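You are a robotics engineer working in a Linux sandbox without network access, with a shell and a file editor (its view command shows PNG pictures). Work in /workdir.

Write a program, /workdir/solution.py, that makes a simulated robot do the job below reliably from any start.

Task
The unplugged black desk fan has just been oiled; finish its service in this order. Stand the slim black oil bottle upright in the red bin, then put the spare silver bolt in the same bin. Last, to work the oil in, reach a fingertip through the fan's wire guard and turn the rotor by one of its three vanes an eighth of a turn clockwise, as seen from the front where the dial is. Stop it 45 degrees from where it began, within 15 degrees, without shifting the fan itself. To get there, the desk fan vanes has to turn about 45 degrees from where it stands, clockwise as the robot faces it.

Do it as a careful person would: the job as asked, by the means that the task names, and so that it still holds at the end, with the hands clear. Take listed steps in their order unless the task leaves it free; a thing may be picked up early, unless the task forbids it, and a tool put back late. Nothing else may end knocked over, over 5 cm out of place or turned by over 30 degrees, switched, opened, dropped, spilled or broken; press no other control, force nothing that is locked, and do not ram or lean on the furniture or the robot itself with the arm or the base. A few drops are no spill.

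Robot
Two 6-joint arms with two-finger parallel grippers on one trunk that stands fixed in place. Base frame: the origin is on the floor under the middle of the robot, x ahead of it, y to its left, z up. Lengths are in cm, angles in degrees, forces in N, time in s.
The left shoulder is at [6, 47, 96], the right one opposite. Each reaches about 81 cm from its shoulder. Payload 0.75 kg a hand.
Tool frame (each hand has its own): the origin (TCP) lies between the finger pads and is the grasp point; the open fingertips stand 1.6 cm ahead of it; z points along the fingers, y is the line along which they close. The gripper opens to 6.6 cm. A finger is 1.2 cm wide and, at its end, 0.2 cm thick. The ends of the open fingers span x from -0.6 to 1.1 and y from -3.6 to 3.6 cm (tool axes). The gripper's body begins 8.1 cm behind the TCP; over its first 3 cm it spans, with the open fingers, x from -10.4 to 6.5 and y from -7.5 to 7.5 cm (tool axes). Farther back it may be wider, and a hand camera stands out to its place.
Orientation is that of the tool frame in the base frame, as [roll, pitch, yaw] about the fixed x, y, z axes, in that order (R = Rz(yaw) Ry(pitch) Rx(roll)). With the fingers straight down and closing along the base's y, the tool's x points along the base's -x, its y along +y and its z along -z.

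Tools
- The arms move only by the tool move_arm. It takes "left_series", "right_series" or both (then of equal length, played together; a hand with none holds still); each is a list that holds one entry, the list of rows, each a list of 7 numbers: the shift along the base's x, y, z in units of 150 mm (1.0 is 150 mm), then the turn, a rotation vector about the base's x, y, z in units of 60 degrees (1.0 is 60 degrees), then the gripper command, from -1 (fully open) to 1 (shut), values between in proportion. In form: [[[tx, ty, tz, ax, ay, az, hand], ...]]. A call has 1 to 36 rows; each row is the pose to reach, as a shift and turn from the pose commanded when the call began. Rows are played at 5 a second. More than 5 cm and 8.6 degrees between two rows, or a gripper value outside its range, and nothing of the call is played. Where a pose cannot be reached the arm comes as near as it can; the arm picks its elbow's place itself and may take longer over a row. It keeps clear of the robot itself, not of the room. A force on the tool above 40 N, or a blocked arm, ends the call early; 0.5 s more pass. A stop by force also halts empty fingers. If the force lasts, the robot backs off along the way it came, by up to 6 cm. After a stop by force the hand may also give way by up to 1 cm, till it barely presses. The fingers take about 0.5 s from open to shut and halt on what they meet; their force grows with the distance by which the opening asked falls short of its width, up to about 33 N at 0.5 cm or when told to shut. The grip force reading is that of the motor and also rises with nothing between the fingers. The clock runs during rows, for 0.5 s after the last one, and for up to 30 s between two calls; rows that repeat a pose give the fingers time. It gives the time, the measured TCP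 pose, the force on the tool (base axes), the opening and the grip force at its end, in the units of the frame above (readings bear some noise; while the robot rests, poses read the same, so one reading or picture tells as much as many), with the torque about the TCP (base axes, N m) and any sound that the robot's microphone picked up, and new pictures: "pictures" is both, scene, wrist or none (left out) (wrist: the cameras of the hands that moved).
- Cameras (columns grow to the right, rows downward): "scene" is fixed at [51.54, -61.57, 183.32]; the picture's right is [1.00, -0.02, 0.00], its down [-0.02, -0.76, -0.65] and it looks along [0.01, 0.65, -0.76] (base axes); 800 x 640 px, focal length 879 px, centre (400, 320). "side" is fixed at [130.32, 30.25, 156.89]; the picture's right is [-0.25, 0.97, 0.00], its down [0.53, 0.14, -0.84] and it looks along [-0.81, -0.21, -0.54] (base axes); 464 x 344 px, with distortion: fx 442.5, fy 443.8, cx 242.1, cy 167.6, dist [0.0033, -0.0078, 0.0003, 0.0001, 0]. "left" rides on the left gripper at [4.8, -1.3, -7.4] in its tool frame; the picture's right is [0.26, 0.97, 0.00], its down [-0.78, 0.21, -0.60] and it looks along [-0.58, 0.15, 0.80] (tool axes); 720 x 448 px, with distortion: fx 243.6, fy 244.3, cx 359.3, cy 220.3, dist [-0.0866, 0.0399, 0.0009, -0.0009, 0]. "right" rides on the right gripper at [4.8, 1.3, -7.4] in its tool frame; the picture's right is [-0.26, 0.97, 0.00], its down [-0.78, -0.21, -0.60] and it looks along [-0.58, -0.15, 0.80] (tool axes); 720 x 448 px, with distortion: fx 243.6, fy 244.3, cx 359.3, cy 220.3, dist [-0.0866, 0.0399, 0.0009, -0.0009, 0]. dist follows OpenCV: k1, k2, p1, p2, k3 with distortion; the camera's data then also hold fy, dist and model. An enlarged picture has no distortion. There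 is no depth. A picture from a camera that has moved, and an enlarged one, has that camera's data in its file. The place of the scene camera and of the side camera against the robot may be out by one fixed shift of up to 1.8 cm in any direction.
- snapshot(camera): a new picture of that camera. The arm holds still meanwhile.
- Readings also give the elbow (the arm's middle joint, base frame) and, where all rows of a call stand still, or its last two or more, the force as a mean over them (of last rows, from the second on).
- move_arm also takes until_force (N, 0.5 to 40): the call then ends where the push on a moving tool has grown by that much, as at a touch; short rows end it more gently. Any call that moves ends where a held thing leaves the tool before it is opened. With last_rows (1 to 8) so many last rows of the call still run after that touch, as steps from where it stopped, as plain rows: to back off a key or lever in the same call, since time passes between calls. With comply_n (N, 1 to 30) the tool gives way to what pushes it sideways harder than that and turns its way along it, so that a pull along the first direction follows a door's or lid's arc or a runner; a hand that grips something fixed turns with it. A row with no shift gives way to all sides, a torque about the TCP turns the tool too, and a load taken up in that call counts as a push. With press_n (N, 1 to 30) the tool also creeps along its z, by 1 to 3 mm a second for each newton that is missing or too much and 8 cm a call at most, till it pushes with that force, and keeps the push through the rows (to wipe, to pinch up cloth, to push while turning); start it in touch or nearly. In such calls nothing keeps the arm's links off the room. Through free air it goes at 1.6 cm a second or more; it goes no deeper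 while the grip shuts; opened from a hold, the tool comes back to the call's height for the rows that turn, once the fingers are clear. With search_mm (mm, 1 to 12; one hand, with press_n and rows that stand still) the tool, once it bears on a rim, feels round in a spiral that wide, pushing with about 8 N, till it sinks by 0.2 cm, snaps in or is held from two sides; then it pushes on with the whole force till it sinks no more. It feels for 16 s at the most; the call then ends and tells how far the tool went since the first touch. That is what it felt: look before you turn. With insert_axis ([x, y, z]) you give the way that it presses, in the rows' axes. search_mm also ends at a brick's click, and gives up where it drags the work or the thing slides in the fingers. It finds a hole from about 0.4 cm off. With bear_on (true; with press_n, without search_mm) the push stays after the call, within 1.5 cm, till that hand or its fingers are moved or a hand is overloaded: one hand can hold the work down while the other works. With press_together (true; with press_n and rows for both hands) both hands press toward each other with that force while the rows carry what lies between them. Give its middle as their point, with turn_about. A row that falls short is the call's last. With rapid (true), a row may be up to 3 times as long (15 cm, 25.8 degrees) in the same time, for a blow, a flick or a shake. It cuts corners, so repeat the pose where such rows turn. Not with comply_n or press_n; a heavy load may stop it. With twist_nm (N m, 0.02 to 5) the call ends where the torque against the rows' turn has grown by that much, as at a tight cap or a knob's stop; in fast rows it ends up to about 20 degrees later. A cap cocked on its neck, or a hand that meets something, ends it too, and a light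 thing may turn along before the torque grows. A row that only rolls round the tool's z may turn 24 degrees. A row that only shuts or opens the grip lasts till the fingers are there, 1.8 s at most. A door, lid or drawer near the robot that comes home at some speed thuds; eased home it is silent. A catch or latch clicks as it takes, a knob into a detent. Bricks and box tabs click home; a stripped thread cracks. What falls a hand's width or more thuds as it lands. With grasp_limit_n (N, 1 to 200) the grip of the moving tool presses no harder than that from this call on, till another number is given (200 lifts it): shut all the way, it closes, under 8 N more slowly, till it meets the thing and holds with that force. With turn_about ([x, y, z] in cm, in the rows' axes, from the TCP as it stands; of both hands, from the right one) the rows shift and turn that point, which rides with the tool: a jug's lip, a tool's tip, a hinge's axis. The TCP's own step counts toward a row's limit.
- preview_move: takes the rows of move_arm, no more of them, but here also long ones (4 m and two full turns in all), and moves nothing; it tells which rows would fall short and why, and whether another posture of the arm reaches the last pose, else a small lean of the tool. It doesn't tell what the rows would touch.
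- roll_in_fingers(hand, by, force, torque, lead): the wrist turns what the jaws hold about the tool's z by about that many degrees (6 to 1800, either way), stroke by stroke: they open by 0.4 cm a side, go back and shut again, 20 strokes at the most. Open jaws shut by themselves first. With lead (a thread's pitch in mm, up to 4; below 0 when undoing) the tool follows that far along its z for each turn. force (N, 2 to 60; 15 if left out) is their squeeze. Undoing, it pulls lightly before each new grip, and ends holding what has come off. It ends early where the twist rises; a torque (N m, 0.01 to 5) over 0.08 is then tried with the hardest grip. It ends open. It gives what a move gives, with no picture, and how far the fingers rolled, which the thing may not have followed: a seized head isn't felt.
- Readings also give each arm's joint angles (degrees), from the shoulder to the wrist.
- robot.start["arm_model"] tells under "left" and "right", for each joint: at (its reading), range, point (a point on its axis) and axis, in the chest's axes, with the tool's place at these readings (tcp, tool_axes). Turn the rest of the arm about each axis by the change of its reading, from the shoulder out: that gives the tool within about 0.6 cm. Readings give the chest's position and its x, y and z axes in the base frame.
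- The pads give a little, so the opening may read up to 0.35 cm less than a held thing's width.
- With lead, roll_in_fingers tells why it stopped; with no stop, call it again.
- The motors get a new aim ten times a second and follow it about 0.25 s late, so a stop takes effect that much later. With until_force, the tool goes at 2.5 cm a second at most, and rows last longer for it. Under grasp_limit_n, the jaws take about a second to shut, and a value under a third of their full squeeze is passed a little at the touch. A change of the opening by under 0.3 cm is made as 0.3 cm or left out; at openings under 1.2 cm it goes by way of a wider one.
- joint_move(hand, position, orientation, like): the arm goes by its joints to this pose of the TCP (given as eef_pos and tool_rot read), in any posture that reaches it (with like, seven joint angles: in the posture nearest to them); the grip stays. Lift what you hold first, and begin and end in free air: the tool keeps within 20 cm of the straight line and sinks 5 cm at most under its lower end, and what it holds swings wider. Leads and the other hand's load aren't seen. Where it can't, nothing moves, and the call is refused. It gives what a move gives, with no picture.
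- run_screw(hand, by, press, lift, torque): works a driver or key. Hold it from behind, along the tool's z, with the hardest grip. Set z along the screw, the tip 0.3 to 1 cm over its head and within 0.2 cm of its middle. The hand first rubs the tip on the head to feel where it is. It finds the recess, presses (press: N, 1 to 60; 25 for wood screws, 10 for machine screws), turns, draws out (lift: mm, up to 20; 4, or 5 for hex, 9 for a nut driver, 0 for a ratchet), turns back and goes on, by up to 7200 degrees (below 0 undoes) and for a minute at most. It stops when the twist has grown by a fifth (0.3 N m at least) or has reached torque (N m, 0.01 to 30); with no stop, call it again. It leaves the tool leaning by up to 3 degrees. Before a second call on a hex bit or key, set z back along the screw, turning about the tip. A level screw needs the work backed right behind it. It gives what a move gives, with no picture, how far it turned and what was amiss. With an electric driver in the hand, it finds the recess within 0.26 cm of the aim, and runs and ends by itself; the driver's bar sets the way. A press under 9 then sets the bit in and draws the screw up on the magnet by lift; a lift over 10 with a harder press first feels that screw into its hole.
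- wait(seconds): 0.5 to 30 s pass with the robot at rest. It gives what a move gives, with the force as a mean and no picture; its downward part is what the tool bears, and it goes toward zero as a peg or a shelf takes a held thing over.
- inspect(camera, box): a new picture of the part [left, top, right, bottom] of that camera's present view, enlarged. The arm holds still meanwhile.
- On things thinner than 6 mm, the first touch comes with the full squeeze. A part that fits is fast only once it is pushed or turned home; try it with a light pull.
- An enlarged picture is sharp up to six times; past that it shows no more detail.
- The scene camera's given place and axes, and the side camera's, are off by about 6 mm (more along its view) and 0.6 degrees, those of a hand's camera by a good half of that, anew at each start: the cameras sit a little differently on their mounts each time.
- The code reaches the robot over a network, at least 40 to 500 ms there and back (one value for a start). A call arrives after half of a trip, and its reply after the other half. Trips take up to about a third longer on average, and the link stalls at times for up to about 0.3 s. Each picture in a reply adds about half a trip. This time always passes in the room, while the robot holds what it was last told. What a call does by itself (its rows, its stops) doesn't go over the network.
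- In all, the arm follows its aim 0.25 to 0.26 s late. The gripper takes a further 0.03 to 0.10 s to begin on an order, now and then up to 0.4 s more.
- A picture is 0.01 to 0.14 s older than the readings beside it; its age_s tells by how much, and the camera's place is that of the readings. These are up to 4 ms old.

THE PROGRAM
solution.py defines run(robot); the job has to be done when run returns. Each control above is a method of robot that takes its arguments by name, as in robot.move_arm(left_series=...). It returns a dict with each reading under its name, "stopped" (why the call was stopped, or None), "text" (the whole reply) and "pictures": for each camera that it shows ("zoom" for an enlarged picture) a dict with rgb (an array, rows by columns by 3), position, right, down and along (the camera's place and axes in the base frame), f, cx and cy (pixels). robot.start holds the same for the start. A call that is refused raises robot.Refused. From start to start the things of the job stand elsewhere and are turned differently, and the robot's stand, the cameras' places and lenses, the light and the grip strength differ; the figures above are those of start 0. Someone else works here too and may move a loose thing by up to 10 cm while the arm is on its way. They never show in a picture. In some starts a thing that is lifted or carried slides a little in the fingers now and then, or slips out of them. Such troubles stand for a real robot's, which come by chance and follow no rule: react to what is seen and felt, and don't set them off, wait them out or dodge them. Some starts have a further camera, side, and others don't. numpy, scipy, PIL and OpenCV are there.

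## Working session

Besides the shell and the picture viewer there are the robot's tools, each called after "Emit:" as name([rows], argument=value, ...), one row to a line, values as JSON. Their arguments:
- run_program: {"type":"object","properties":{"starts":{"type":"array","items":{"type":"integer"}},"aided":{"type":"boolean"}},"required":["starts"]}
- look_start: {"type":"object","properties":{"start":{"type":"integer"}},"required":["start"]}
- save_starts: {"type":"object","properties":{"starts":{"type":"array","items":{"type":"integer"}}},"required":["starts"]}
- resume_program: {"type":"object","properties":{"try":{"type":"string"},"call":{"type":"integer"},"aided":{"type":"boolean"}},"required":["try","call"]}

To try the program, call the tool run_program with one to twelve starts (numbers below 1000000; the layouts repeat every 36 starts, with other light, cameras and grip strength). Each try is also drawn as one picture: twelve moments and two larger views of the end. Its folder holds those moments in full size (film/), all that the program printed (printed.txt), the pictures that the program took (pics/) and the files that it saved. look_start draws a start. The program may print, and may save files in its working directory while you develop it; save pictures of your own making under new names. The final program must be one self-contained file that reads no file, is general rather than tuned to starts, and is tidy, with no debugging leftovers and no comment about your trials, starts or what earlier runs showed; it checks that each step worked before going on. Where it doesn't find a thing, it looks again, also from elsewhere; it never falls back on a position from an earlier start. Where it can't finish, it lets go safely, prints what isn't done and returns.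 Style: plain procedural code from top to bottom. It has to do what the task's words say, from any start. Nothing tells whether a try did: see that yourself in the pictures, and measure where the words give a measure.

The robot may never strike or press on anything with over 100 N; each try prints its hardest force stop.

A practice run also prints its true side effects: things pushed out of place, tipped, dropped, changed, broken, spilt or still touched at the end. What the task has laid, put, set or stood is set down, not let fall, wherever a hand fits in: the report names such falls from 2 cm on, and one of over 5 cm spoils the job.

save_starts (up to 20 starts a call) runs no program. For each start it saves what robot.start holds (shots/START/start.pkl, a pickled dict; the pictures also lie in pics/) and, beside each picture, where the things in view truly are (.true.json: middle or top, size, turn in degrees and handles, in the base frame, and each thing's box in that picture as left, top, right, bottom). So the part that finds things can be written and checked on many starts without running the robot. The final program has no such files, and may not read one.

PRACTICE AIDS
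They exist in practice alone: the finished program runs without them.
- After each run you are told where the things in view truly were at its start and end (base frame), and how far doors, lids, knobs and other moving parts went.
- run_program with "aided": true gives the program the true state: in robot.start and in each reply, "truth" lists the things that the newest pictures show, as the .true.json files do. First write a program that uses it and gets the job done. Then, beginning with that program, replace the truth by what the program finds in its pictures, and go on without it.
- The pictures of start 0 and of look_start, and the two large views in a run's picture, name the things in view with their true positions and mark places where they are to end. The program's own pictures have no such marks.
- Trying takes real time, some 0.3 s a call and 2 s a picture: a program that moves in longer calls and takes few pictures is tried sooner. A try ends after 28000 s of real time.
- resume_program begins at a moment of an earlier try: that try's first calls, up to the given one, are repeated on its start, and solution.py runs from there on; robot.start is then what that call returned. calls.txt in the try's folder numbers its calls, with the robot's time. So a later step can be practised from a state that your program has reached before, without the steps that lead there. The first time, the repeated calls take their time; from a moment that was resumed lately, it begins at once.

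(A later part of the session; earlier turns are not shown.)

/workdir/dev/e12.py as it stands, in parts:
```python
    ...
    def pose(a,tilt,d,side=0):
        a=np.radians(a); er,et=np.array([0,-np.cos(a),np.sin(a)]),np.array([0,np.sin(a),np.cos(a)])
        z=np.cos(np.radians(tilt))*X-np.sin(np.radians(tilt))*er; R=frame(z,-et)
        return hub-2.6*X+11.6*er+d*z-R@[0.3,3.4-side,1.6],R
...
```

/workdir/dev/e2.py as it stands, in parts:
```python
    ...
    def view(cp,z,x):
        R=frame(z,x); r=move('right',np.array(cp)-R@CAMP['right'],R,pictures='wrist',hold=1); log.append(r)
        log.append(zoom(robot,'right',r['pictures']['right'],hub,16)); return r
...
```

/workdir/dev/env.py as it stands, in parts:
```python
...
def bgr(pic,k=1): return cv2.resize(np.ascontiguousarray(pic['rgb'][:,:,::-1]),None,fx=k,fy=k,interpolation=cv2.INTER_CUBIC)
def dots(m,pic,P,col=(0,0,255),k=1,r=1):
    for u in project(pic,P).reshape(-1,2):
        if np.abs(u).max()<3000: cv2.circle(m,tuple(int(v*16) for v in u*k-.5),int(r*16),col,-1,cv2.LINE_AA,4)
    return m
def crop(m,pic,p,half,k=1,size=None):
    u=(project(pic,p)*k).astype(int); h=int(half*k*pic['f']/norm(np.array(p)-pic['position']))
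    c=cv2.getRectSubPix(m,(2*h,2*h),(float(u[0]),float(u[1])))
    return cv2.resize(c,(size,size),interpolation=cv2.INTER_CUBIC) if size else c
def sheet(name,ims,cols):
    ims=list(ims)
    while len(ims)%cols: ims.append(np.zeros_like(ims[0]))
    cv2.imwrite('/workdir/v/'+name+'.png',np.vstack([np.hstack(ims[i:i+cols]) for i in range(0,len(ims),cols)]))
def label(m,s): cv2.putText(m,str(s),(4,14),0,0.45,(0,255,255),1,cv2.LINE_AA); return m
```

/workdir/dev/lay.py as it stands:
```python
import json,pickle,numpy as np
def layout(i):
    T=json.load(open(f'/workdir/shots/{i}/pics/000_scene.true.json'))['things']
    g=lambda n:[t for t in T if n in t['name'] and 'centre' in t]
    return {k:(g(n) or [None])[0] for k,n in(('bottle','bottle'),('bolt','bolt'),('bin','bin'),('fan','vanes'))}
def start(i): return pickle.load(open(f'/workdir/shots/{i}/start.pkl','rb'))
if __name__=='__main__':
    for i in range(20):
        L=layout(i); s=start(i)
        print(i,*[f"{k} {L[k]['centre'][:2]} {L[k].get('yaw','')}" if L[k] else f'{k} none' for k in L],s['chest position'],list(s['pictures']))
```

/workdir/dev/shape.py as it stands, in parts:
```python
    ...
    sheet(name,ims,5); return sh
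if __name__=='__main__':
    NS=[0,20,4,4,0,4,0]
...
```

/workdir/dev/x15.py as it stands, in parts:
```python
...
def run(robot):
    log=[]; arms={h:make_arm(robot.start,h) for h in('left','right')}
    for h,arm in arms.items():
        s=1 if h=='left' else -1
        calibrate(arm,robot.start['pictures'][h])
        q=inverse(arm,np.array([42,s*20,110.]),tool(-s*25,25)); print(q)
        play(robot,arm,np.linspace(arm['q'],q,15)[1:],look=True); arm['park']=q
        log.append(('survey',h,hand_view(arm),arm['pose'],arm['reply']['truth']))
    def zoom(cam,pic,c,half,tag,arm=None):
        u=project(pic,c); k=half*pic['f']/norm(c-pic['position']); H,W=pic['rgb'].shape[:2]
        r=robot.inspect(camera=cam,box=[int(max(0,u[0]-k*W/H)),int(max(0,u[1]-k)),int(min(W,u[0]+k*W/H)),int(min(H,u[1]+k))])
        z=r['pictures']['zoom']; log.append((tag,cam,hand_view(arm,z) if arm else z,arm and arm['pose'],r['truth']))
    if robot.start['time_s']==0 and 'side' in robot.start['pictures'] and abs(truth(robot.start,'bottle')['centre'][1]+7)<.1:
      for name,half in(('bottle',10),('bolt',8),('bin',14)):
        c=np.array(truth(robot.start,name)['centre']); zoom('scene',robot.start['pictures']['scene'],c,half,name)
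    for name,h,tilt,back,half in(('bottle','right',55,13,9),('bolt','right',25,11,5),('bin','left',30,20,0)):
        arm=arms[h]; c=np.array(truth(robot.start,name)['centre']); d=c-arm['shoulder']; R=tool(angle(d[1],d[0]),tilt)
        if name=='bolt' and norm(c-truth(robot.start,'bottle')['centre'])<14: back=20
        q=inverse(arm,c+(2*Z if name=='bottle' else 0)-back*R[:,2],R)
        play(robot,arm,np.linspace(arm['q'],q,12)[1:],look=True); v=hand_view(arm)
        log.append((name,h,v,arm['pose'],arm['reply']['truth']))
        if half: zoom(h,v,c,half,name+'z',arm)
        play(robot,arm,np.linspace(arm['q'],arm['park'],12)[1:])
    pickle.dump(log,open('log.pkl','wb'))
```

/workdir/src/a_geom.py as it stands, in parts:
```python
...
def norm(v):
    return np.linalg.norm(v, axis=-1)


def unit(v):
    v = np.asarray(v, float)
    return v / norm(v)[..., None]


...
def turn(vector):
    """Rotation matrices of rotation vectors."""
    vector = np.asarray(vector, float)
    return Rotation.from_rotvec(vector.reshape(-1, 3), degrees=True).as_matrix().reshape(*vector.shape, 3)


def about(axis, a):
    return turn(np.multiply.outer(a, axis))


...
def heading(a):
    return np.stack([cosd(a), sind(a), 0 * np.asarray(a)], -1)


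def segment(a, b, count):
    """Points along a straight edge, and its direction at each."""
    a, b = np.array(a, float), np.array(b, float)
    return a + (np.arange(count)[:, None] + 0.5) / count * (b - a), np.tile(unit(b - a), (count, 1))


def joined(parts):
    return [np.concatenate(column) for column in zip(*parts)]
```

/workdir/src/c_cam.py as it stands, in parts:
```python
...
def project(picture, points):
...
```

View /workdir/v/m.png

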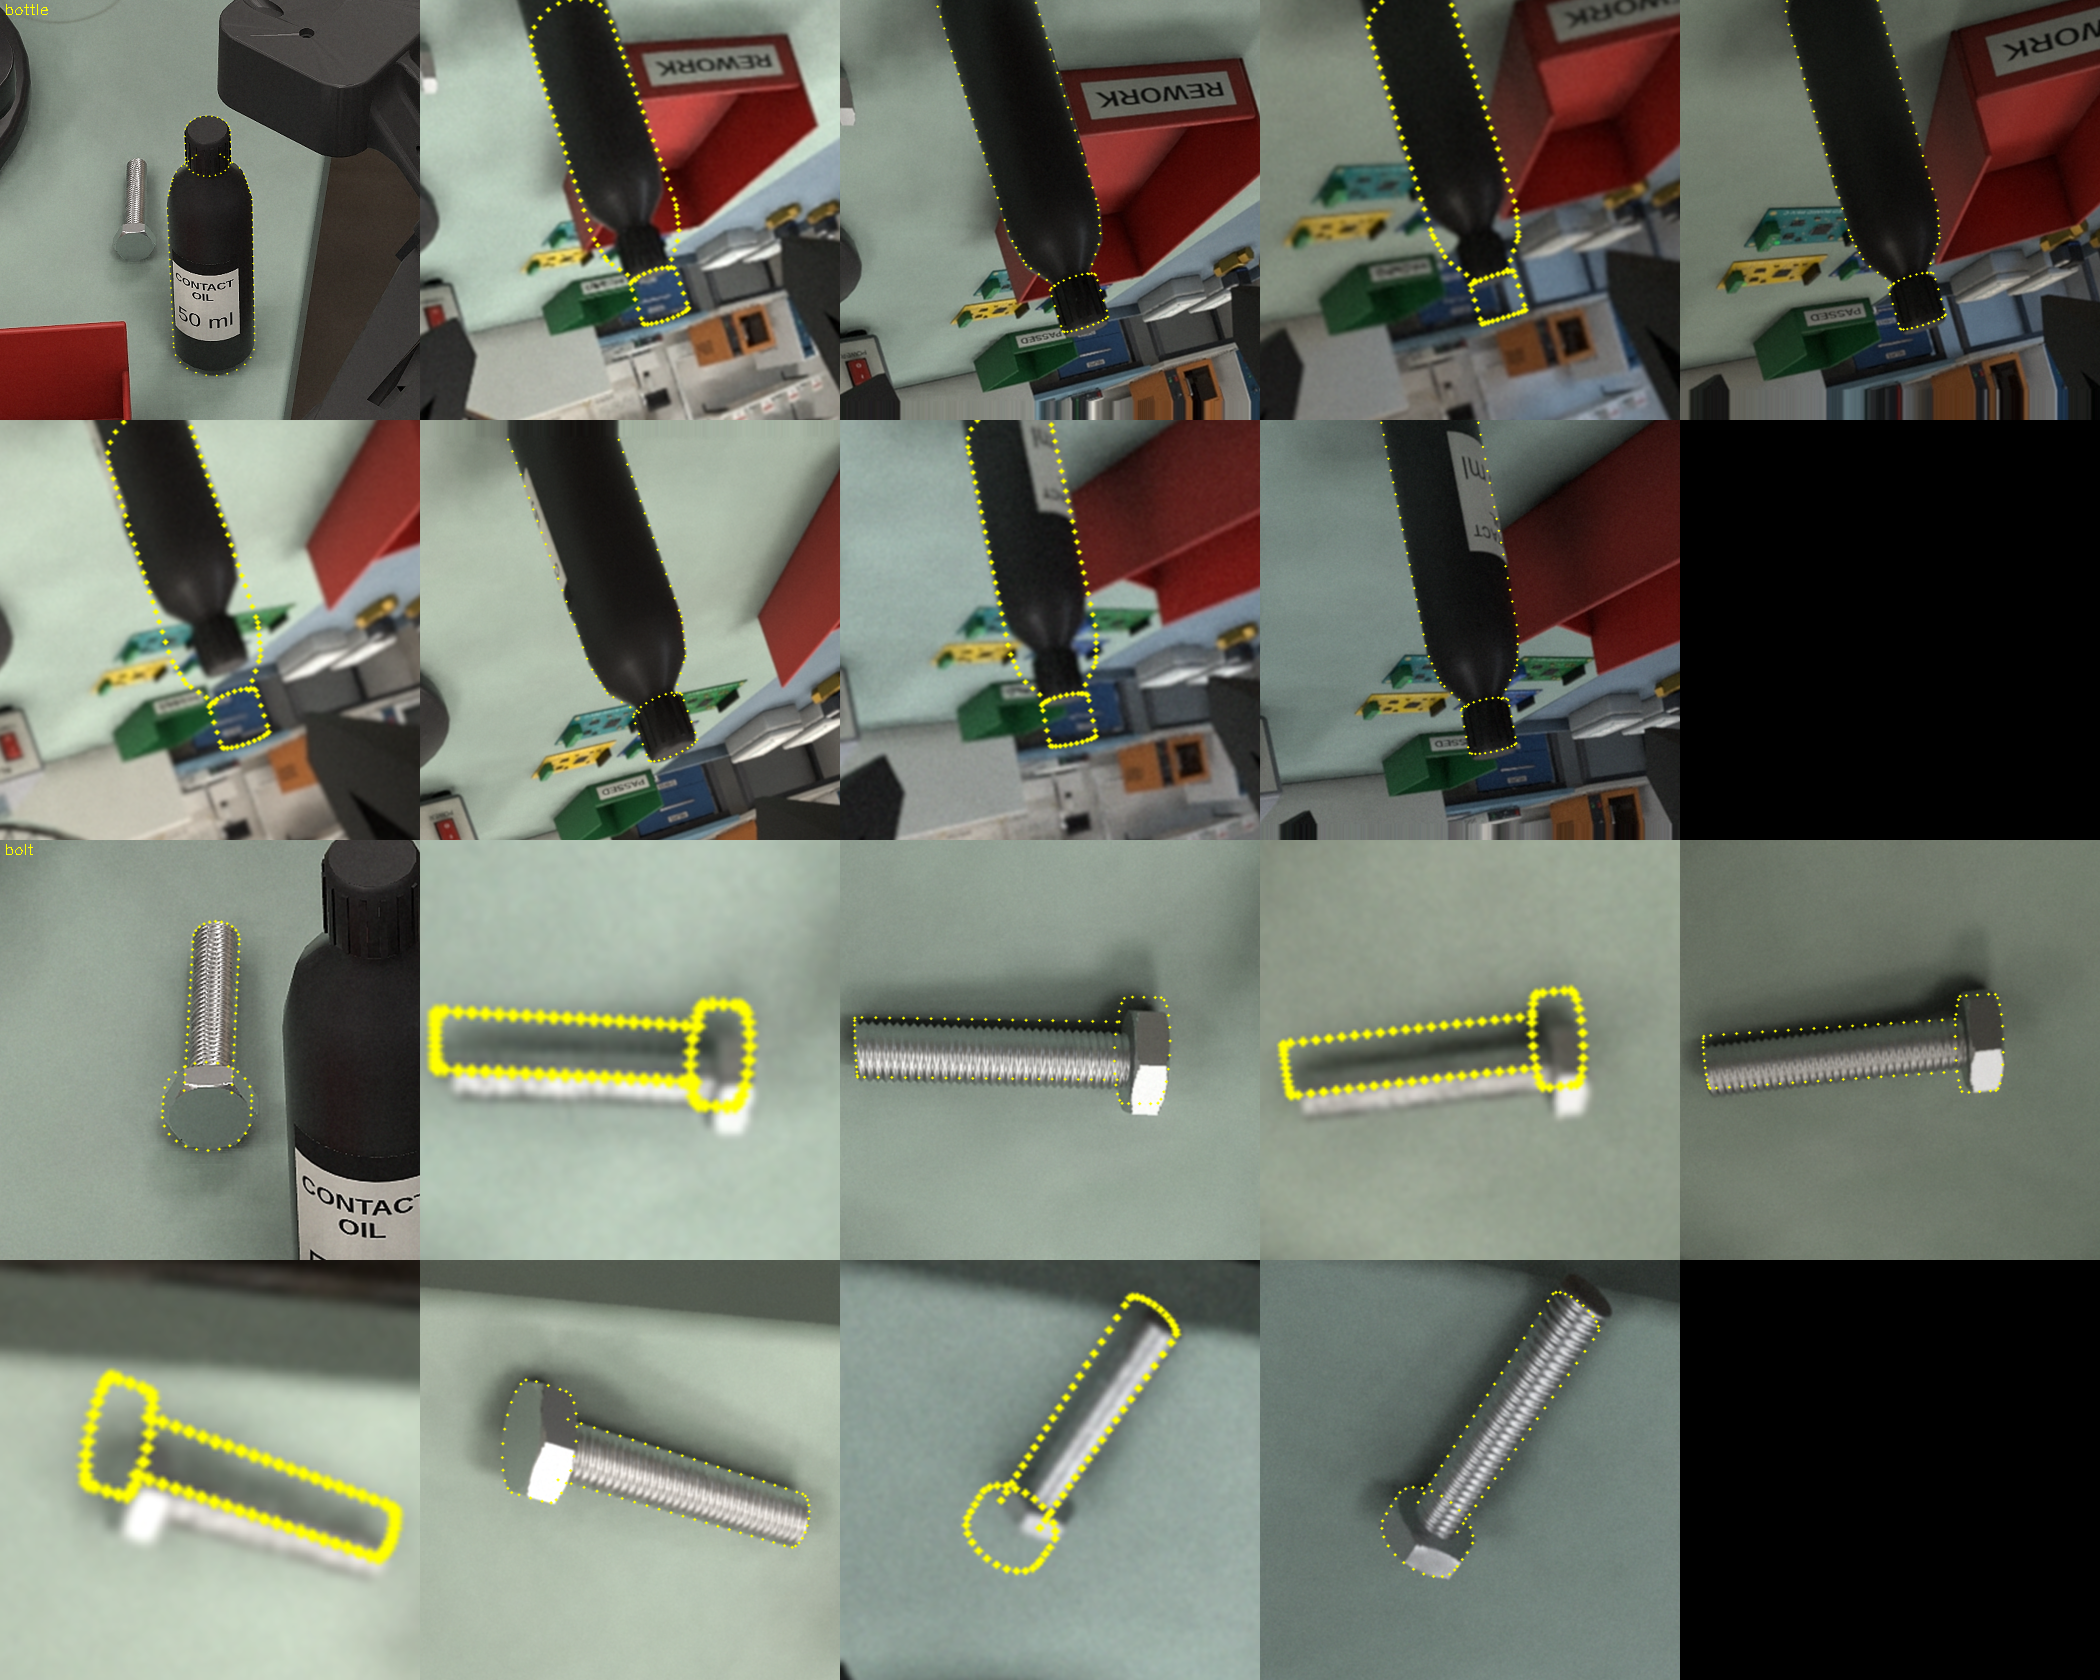

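View /workdir/v/bin.png

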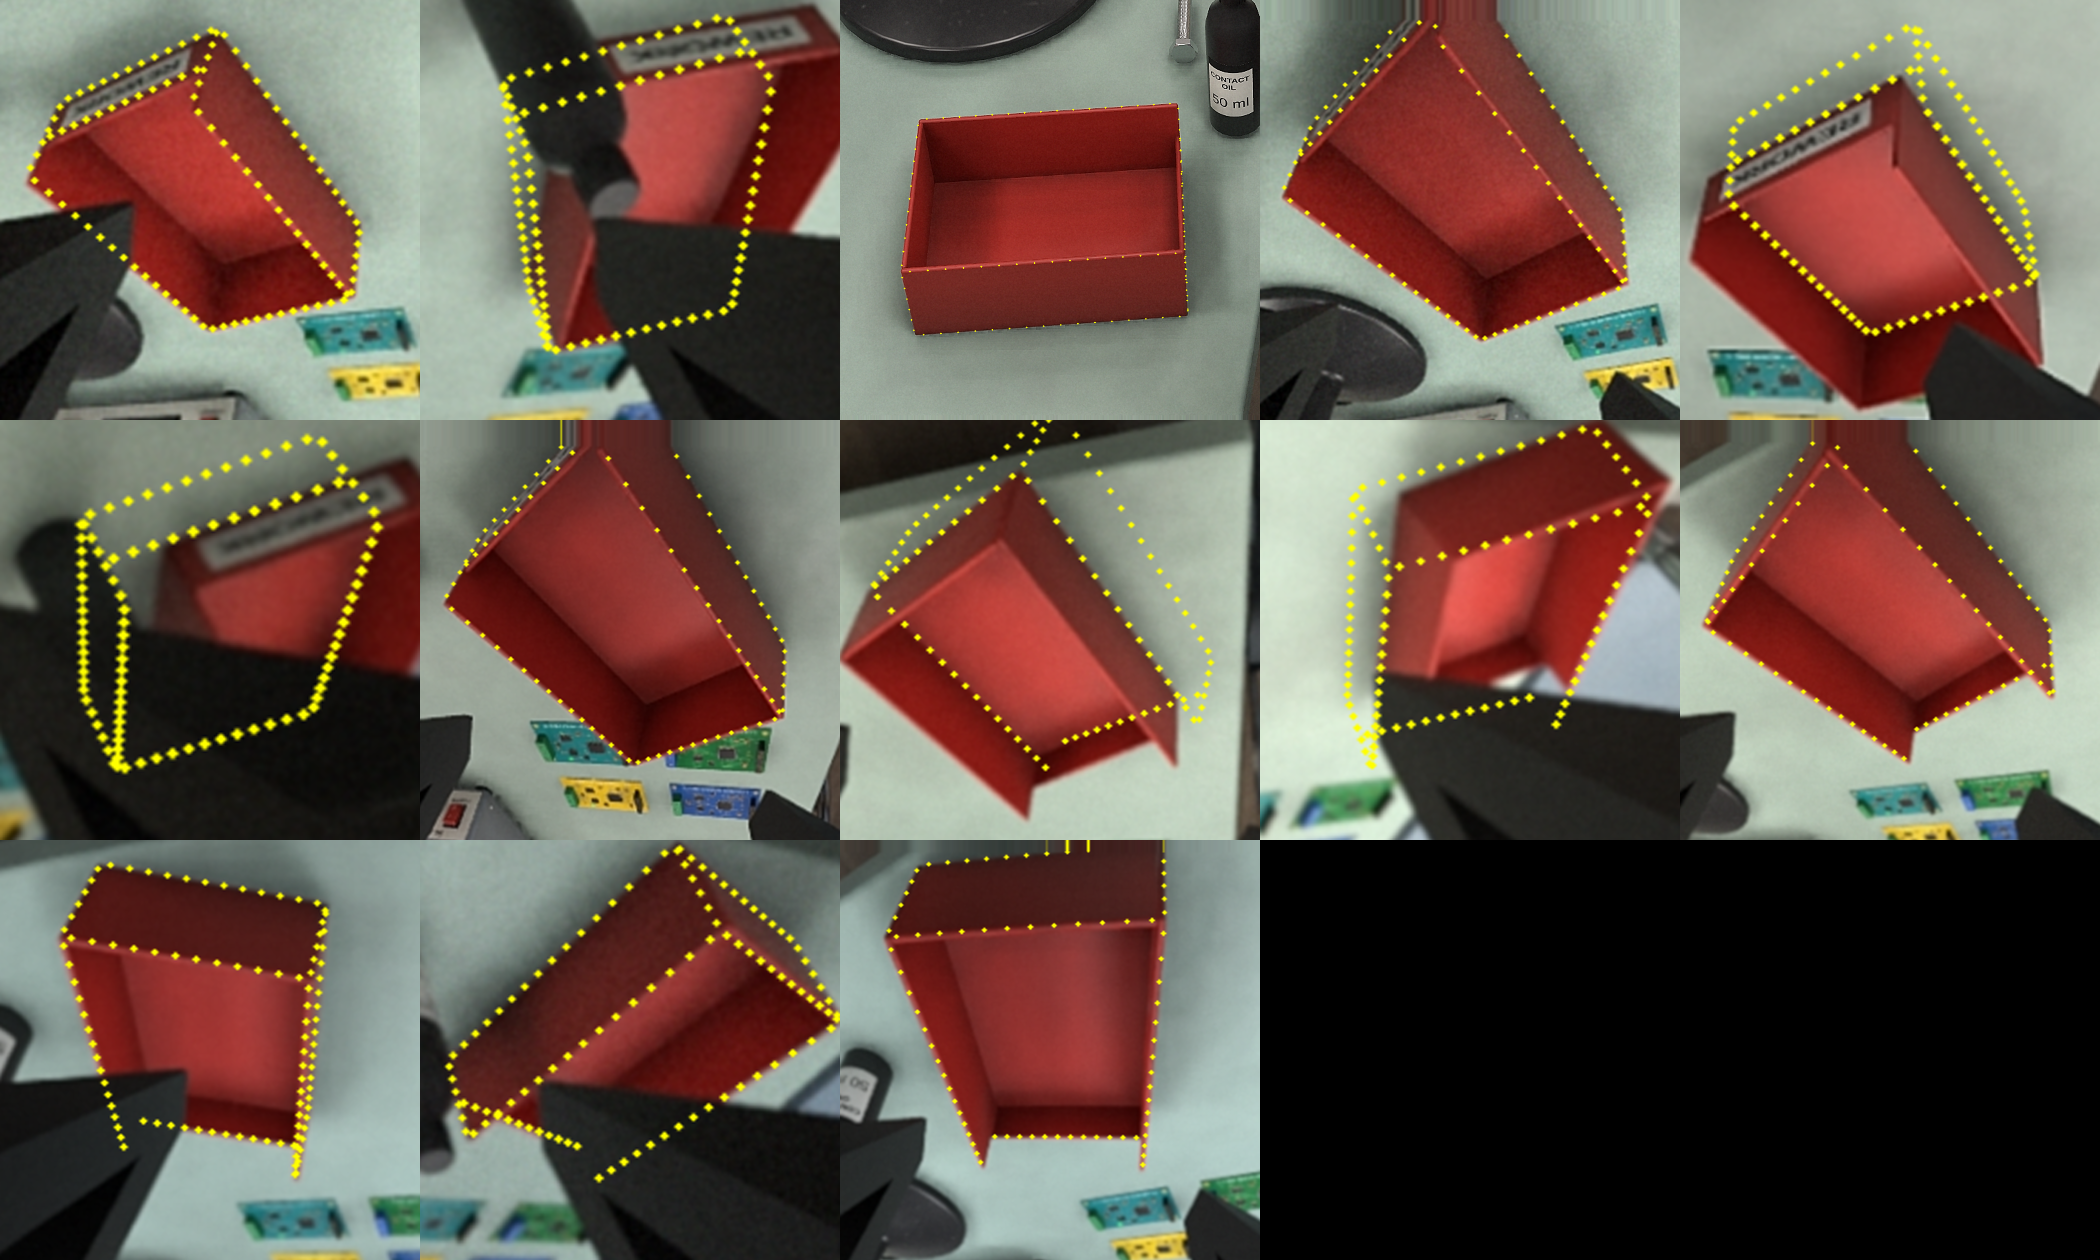

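```bash
cd /workdir && python - <<'E'
s=open('src/a_geom.py').read()
s=s.replace('''def joined(parts):
    return [np.concatenate(column) for column in zip(*parts)]
''','''def joined(parts):
    return [np.concatenate(column) for column in zip(*parts)]


def placed(points, p, R):
    """Points of a thing's own frame at one or many poses."""
    return points @ np.swapaxes(R, -1, -2) + p[..., None, :]


def search(cost, middle, span, count, rounds=40):
    """Parameters within 'span' of 'middle' that have the least cost, and that cost (differential evolution)."""
    random = np.random.default_rng(0)
    low, high = np.subtract(middle, span), np.add(middle, span)
    x = random.uniform(low, high, (count, len(low)))
    x[0] = middle
    costs = np.concatenate([cost(x[k:k + 1000]) for k in range(0, count, 1000)])
    for _ in range(rounds):
        order = np.argsort(costs)[:100]
        x, costs = x[order], costs[order]
        leader, a, b = (x[random.integers(top, size=len(x))] for top in (15, len(x), len(x)))
        trial = np.clip(x + random.uniform(0.3, 0.9, (len(x), 1)) * (leader - x + a - b), low, high)
        trial_costs = cost(trial)
        better = trial_costs < costs
        x[better], costs[better] = trial[better], trial_costs[better]
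    return x[np.argmin(costs)], costs.min()
''')
open('src/a_geom.py','w').write(s)
E
cat > src/e_things.py <<'E'
# ---------------------------------------------------------------- finding the things
# Bottle and bolt have their frames in their middles, with z toward cap and head.
# The frames of the bin and of the fan's foot lie on the table.

TABLE, TABLE_FRONT = 85.0, 48.5
BIN = np.array([5.7, 7.95, 5.9])
LYING = about(Y, 90)


def turned_outline(profile, spacing):
    """Edges of a round thing that is seen from its x side: points, and the normals of the two faces at each."""
    parts = []
    for (h0, r0), (h1, r1) in zip(profile, profile[1:]):
        for a in (-90, 90):
            points, _ = segment(r0 * heading(a) + h0 * Z, r1 * heading(a) + h1 * Z, int((h1 - h0) / spacing + 0.5))
            parts.append((points, *(0 * points + heading(a + k) for k in (-45, 45))))
    for (h, r), end in ((profile[0], -Z), (profile[-1], Z)):
        ring = heading(np.arange(0, 360, 360 / (2 * np.ceil(4 * r / spacing + 1))))
        parts.append((r * ring + h * Z, ring, 0 * ring + end))
    return joined(parts)


def bin_outline():
    """The same for the bin, whose wall on the y side is lower."""
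    corners = np.array([(1, -1, 0), (1, 1, 0), (-1, 1, 0), (-1, -1, 0)]) * BIN
    faces, parts = np.array([X, Y, -X, -Y]), []
    for k, height in enumerate((BIN[2], 3.15, BIN[2], BIN[2])):
        a, b = corners[k - 4], corners[k - 3]
        for first, second, other in ((a, b, -Z), (a + height * Z, b + height * Z, Z), (a, a + BIN[2] * Z, faces[k - 1])):
            points, _ = segment(first, second, int(norm(second - first) / 1.4))
            parts.append((points, 0 * points + faces[k], 0 * points + other))
    return joined(parts)


# For each thing: its outline, its colour, and how far inside and outside the outline the colours are compared.
SHAPES = {
    "bottle": (turned_outline([(-6.5, 1.75), (2.5, 1.75), (3.5, 1.55), (4.8, 0.93), (6.5, 0.93)], 0.7), "black",
               (0.12, 0.35, 0.9)),
    "bolt": (turned_outline([(-2.9, 0.42), (2.25, 0.42), (2.25, 0.8), (2.9, 0.8)], 0.6), "silver", (0.15, 0.4)),
    "bin": (bin_outline(), "red", (0.2, 0.6, 1.6)),
    "foot": (turned_outline([(0, 9.8), (0.8, 9.8)], 2.5), "black", (0.2, 0.7, 2.0))}


def sample(image, pixels):
    """Values of an image at pixels; not a number outside it."""
    flat = (pixels.reshape(len(pixels), -1, 2) - 0.5).astype(np.float32)
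    values = cv2.remap(image, flat, None, cv2.INTER_LINEAR, borderValue=[np.nan] * 4)
    return values.reshape(*pixels.shape[:-1], *image.shape[2:])


def colour_maps(view):
    """How black, red and silver each pixel is, judged against the colour of the table."""
    if "colours" not in view:
        image = cv2.GaussianBlur(view["rgb"].astype(np.float32), (0, 0), 0.7)
        image[view.get("free", 1) == 0] = np.nan
        grid = np.mgrid[TABLE_FRONT:75:1, -45:35:1, TABLE:TABLE + 1].reshape(3, 1, -1).transpose(1, 2, 0)
        top = sample(image, project(view, grid))[0]
        top = top[np.isfinite(top[:, 1])]
        bright = top[np.argsort(top[:, 1])][len(top) * 6 // 10:len(top) * 9 // 10]
        r, g, b = np.moveaxis(image / (bright.mean(0) if len(bright) else 150), -1, 0).astype(np.float32)
        red = np.clip(((r - g) / (r + g + 0.1) - 0.08) / 0.35, 0, 1)
        view["colours"] = dict(red=red, black=np.clip((1 - np.sqrt(np.maximum(r, g))) / 0.6, 0, 1),
                               silver=np.clip((np.minimum(r, b) - g) / 0.09, 0, 1) * np.clip(3 * g - 1, 0, 1))
    return view["colours"]


def outline_score(view, name, p, R):
    """For many poses, by how much the thing's colour is stronger inside its outline than outside, less a threshold."""
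    (points, first, second), colour, depths = SHAPES[name]
    if name != "bin":
        side = unit(np.cross(R[..., 2], view["position"] - p))
        R = np.stack([np.cross(side, R[..., 2]), side, R[..., 2]], -1)
    eye = np.einsum("nk,nkj->nj", view["position"] - p, R)
    rim = (eye @ first.T - (points * first).sum(1)) * (eye @ second.T - (points * second).sum(1)) < 0
    probes = points + np.multiply.outer(np.outer([-1, 1], depths), unit(first + second))
    values = sample(colour_maps(view)[colour], project(view, placed(probes.reshape(-1, 3), p, R)))
    values = values.reshape(len(p), *probes.shape[:-1])
    return (np.nan_to_num(values[:, 0] - values[:, 1] - 0.25).mean(1) * rim).sum(1) / rim.sum(1).clip(1)


def fit_thing(view, name, pose, span, count):
    """The best pose within 'span' (x, y, z, turn about z, tilt) of a guess, and its score."""
    def poses(x):
        return pose[0] + x[:, :3], turn(x[:, [4, 5, 5]] * [1, 1, 0]) @ about(Z, x[:, 3]) @ pose[1]

    def cost(x):
        return 0.015 * ((x[:, [2, 4, 5]] / span[[2, 4, 5]]) ** 2).sum(1) - outline_score(view, name, *poses(x))

    span = np.r_[span, span[-1]]
    x, least = search(cost, np.zeros(6), span, count)
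    return tuple(v[0] for v in poses(x[None])), -least


E
cat > dev/p1.py <<'E'
from env import *
def tpose(i,name):
    t=lay.layout(i)[{'foot':'fan'}.get(name,name)]; c=np.array(t['centre'],float)
    if name=='bolt': return np.r_[c[:2],85.85],about(Z,t['yaw'])@about(Y,-90)
    if name=='foot': return np.array([72,c[1],85]),np.eye(3)
    return np.r_[c[:2],91.5 if name=='bottle' else 85],about(Z,t['yaw'])
def show(v,name,pose,size=200,txt=''):
    (P,a,b),_,_=SHAPES[name]; p,R=pose
    if name!='bin':
        side=unit(np.cross(R[:,2],v['position']-p)); R=np.stack([np.cross(side,R[:,2]),side,R[:,2]],-1)
    e=(v['position']-p)@R-P; w=(e*a).sum(1)*(e*b).sum(1)<0
    return label(crop(dots(bgr(v,2),v,placed(P[w],p,R),(0,255,255),2,1.5),v,p,{'bolt':4.5,'bottle':9,'bin':13,'foot':13}[name],2,size),txt)
G={'bottle':(91.5,np.eye(3),0,6000),'bolt':(86.05,LYING,180,30000),'bin':(85,np.eye(3),180,6000),'foot':(85,np.eye(3),0,3000)}
def glob_(v,name,dz,dt):
    z,R,yaw,n=G[name]
    return fit_thing(v,name,(np.array([63,-5,z]),R),(15,38,dz,yaw,dt),n)
def report(i,v,name,pose,sc):
    p,R=tpose(i,name); k=1 if name=='bin' else 2
    return '%s %.2f d%s a%.0f'%(name,sc,pose[0]-p,np.degrees(np.arccos(np.clip(R[:,k]@pose[1][:,k],-1,1))))
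if __name__=='__main__':
    ims={n:[] for n in G}
    for i in range(20):
        v=lay.start(i)['pictures']['scene']; out=[]
        for name in G:
            t=time.time(); pose,sc=glob_(v,name,.3,.3); out.append(report(i,v,name,pose,sc)); ims[name].append(show(v,name,pose,180,'%d %.2f'%(i,sc)))
        print(i,' | '.join(out),'%.1fs'%(time.time()-t))
    sheet('m',sum(ims.values(),[]),10)
E
cd dev && time python p1.py
```

```text
0 bottle 0.16 d[-1.17  1.42 -0.1 ] a0 | bolt 0.17 d[-1.65  2.33 -0.07] a177 | bin 0.30 d[-0.82  2.31 -0.11] a179 | foot -0.00 d[  0.96 -24.49  -0.  ] a0 0.2s
1 bottle 0.22 d[-0.35  2.26 -0.08] a0 | bolt 0.20 d[-0.23  1.64  0.24] a6 | bin 0.54 d[-0.55  2.08  0.13] a179 | foot -0.00 d[-16.68 -22.38   0.  ] a0 0.2s
2 bottle 0.08 d[ 1.76  2.31 -0.01] a0 | bolt 0.20 d[ 9.14 38.57  0.32] a41 | bin 0.34 d[ 1.53  4.21 -0.15] a176 | foot -0.00 d[  6.   -20.09   0.  ] a0 0.2s
3 bottle -0.00 d[ 25.62 -27.5    0.  ] a0 | bolt 0.07 d[ 0.73 -0.64  0.17] a178 | bin 0.42 d[ 0.54 -0.72 -0.05] a3 | foot -0.00 d[ -0.04 -15.54   0.  ] a0 0.2s
4 bottle 0.27 d[-1.38  0.83 -0.03] a0 | bolt 0.05 d[-1.46  2.47  0.22] a178 | bin 0.29 d[-1.55  0.77 -0.06] a0 | foot -0.00 d[ -9.96 -21.68   0.  ] a0 0.2s
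5 bottle 0.34 d[-1.12 -2.39 -0.04] a0 | bolt 0.10 d[-0.98 -2.62  0.32] a166 | bin 0.68 d[-0.91 -2.35 -0.01] a179 | foot 0.08 d[-0.35 -1.57  0.04] a0 0.3s
6 bottle 0.40 d[-0.96  1.06 -0.04] a0 | bolt 0.02 d[16.39 31.67  0.27] a108 | bin 0.55 d[-0.93  1.29 -0.03] a179 | foot 0.06 d[-0.77  0.7   0.01] a0 0.2s
7 bottle 0.29 d[ 0.32  0.33 -0.01] a0 | bolt 0.27 d[ 0.28 -0.25  0.4 ] a5 | bin 0.53 d[ 0.39  0.03 -0.1 ] a179 | foot 0.07 d[0.49 0.32 0.06] a0 0.2s
8 bottle 0.35 d[-0.61  0.83 -0.02] a0 | bolt 0.01 d[20.45 22.57  0.15] a29 | bin 0.52 d[-0.47  0.63  0.08] a179 | foot 0.04 d[-0.4   0.46  0.03] a0 0.2s
9 bottle 0.27 d[ 0.69  0.39 -0.04] a0 | bolt 0.27 d[0.51 0.13 0.06] a3 | bin 0.56 d[ 0.4 -0.  -0.1] a179 | foot 0.08 d[0.77 0.89 0.01] a0 0.2s
10 bottle 0.36 d[-0.56  0.56 -0.01] a0 | bolt 0.24 d[-0.8   0.55  0.26] a173 | bin 0.67 d[-0.39  0.75  0.03] a180 | foot 0.07 d[0.03 1.59 0.  ] a0 0.2s
11 bottle 0.21 d[-0.72  1.99  0.06] a0 | bolt 0.17 d[-0.62  2.55  0.13] a172 | bin 0.43 d[-1.    2.08 -0.01] a178 | foot -0.00 d[-20.38 -21.59  -0.  ] a0 0.2s
12 bottle 0.35 d[-0.1  -0.56 -0.07] a0 | bolt 0.05 d[-1.72 -1.03  0.14] a3 | bin 0.54 d[-0.14 -0.27 -0.06] a180 | foot -0.00 d[ 0.4  -0.88  0.01] a0 0.2s
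13 bottle 0.23 d[-1.27  1.99  0.05] a0 | bolt -0.00 d[ 3.91 40.23  0.2 ] a167 | bin 0.67 d[-1.15  1.2  -0.08] a178 | foot 0.10 d[-0.97  1.43  0.  ] a0 0.2s
14 bottle 0.26 d[1.75 0.9  0.09] a0 | bolt 0.21 d[2.16 0.67 0.22] a178 | bin 0.56 d[2.19 0.91 0.01] a0 | foot 0.04 d[2.99 1.93 0.01] a0 0.2s
15 bottle 0.37 d[ 1.43 -1.76 -0.01] a0 | bolt 0.17 d[ 1.39 -2.2   0.27] a174 | bin 0.47 d[ 1.54 -2.48  0.  ] a0 | foot 0.07 d[ 2.44 -0.73  0.  ] a0 0.2s
16 bottle 0.29 d[-0.21  1.21  0.11] a0 | bolt 0.16 d[-0.25  0.88  0.33] a5 | bin 0.42 d[0.16 1.26 0.09] a180 | foot 0.06 d[-0.08  0.05  0.04] a0 0.2s
17 bottle 0.37 d[-0.06 -2.3  -0.06] a0 | bolt 0.08 d[ 0.4  -2.51  0.41] a170 | bin 0.63 d[-0.38 -1.51  0.3 ] a0 | foot 0.09 d[ 0.9  -0.93  0.09] a0 0.3s
18 bottle 0.37 d[-0.21 -2.12 -0.03] a0 | bolt 0.13 d[-0.51 -2.48  0.04] a5 | bin 0.68 d[-0.05 -1.76  0.1 ] a180 | foot 0.07 d[ 0.87 -1.09 -0.  ] a0 0.3s
19 bottle 0.39 d[-1.26 -0.89 -0.09] a0 | bolt 0.16 d[15.58 15.61  0.08] a159 | bin 0.62 d[-1.56 -1.19 -0.17] a179 | foot 0.04 d[-1.28 -1.14 -0.03] a0 0.3s
real	0m27.888s
user	0m25.636s
sys	0m3.535s
```

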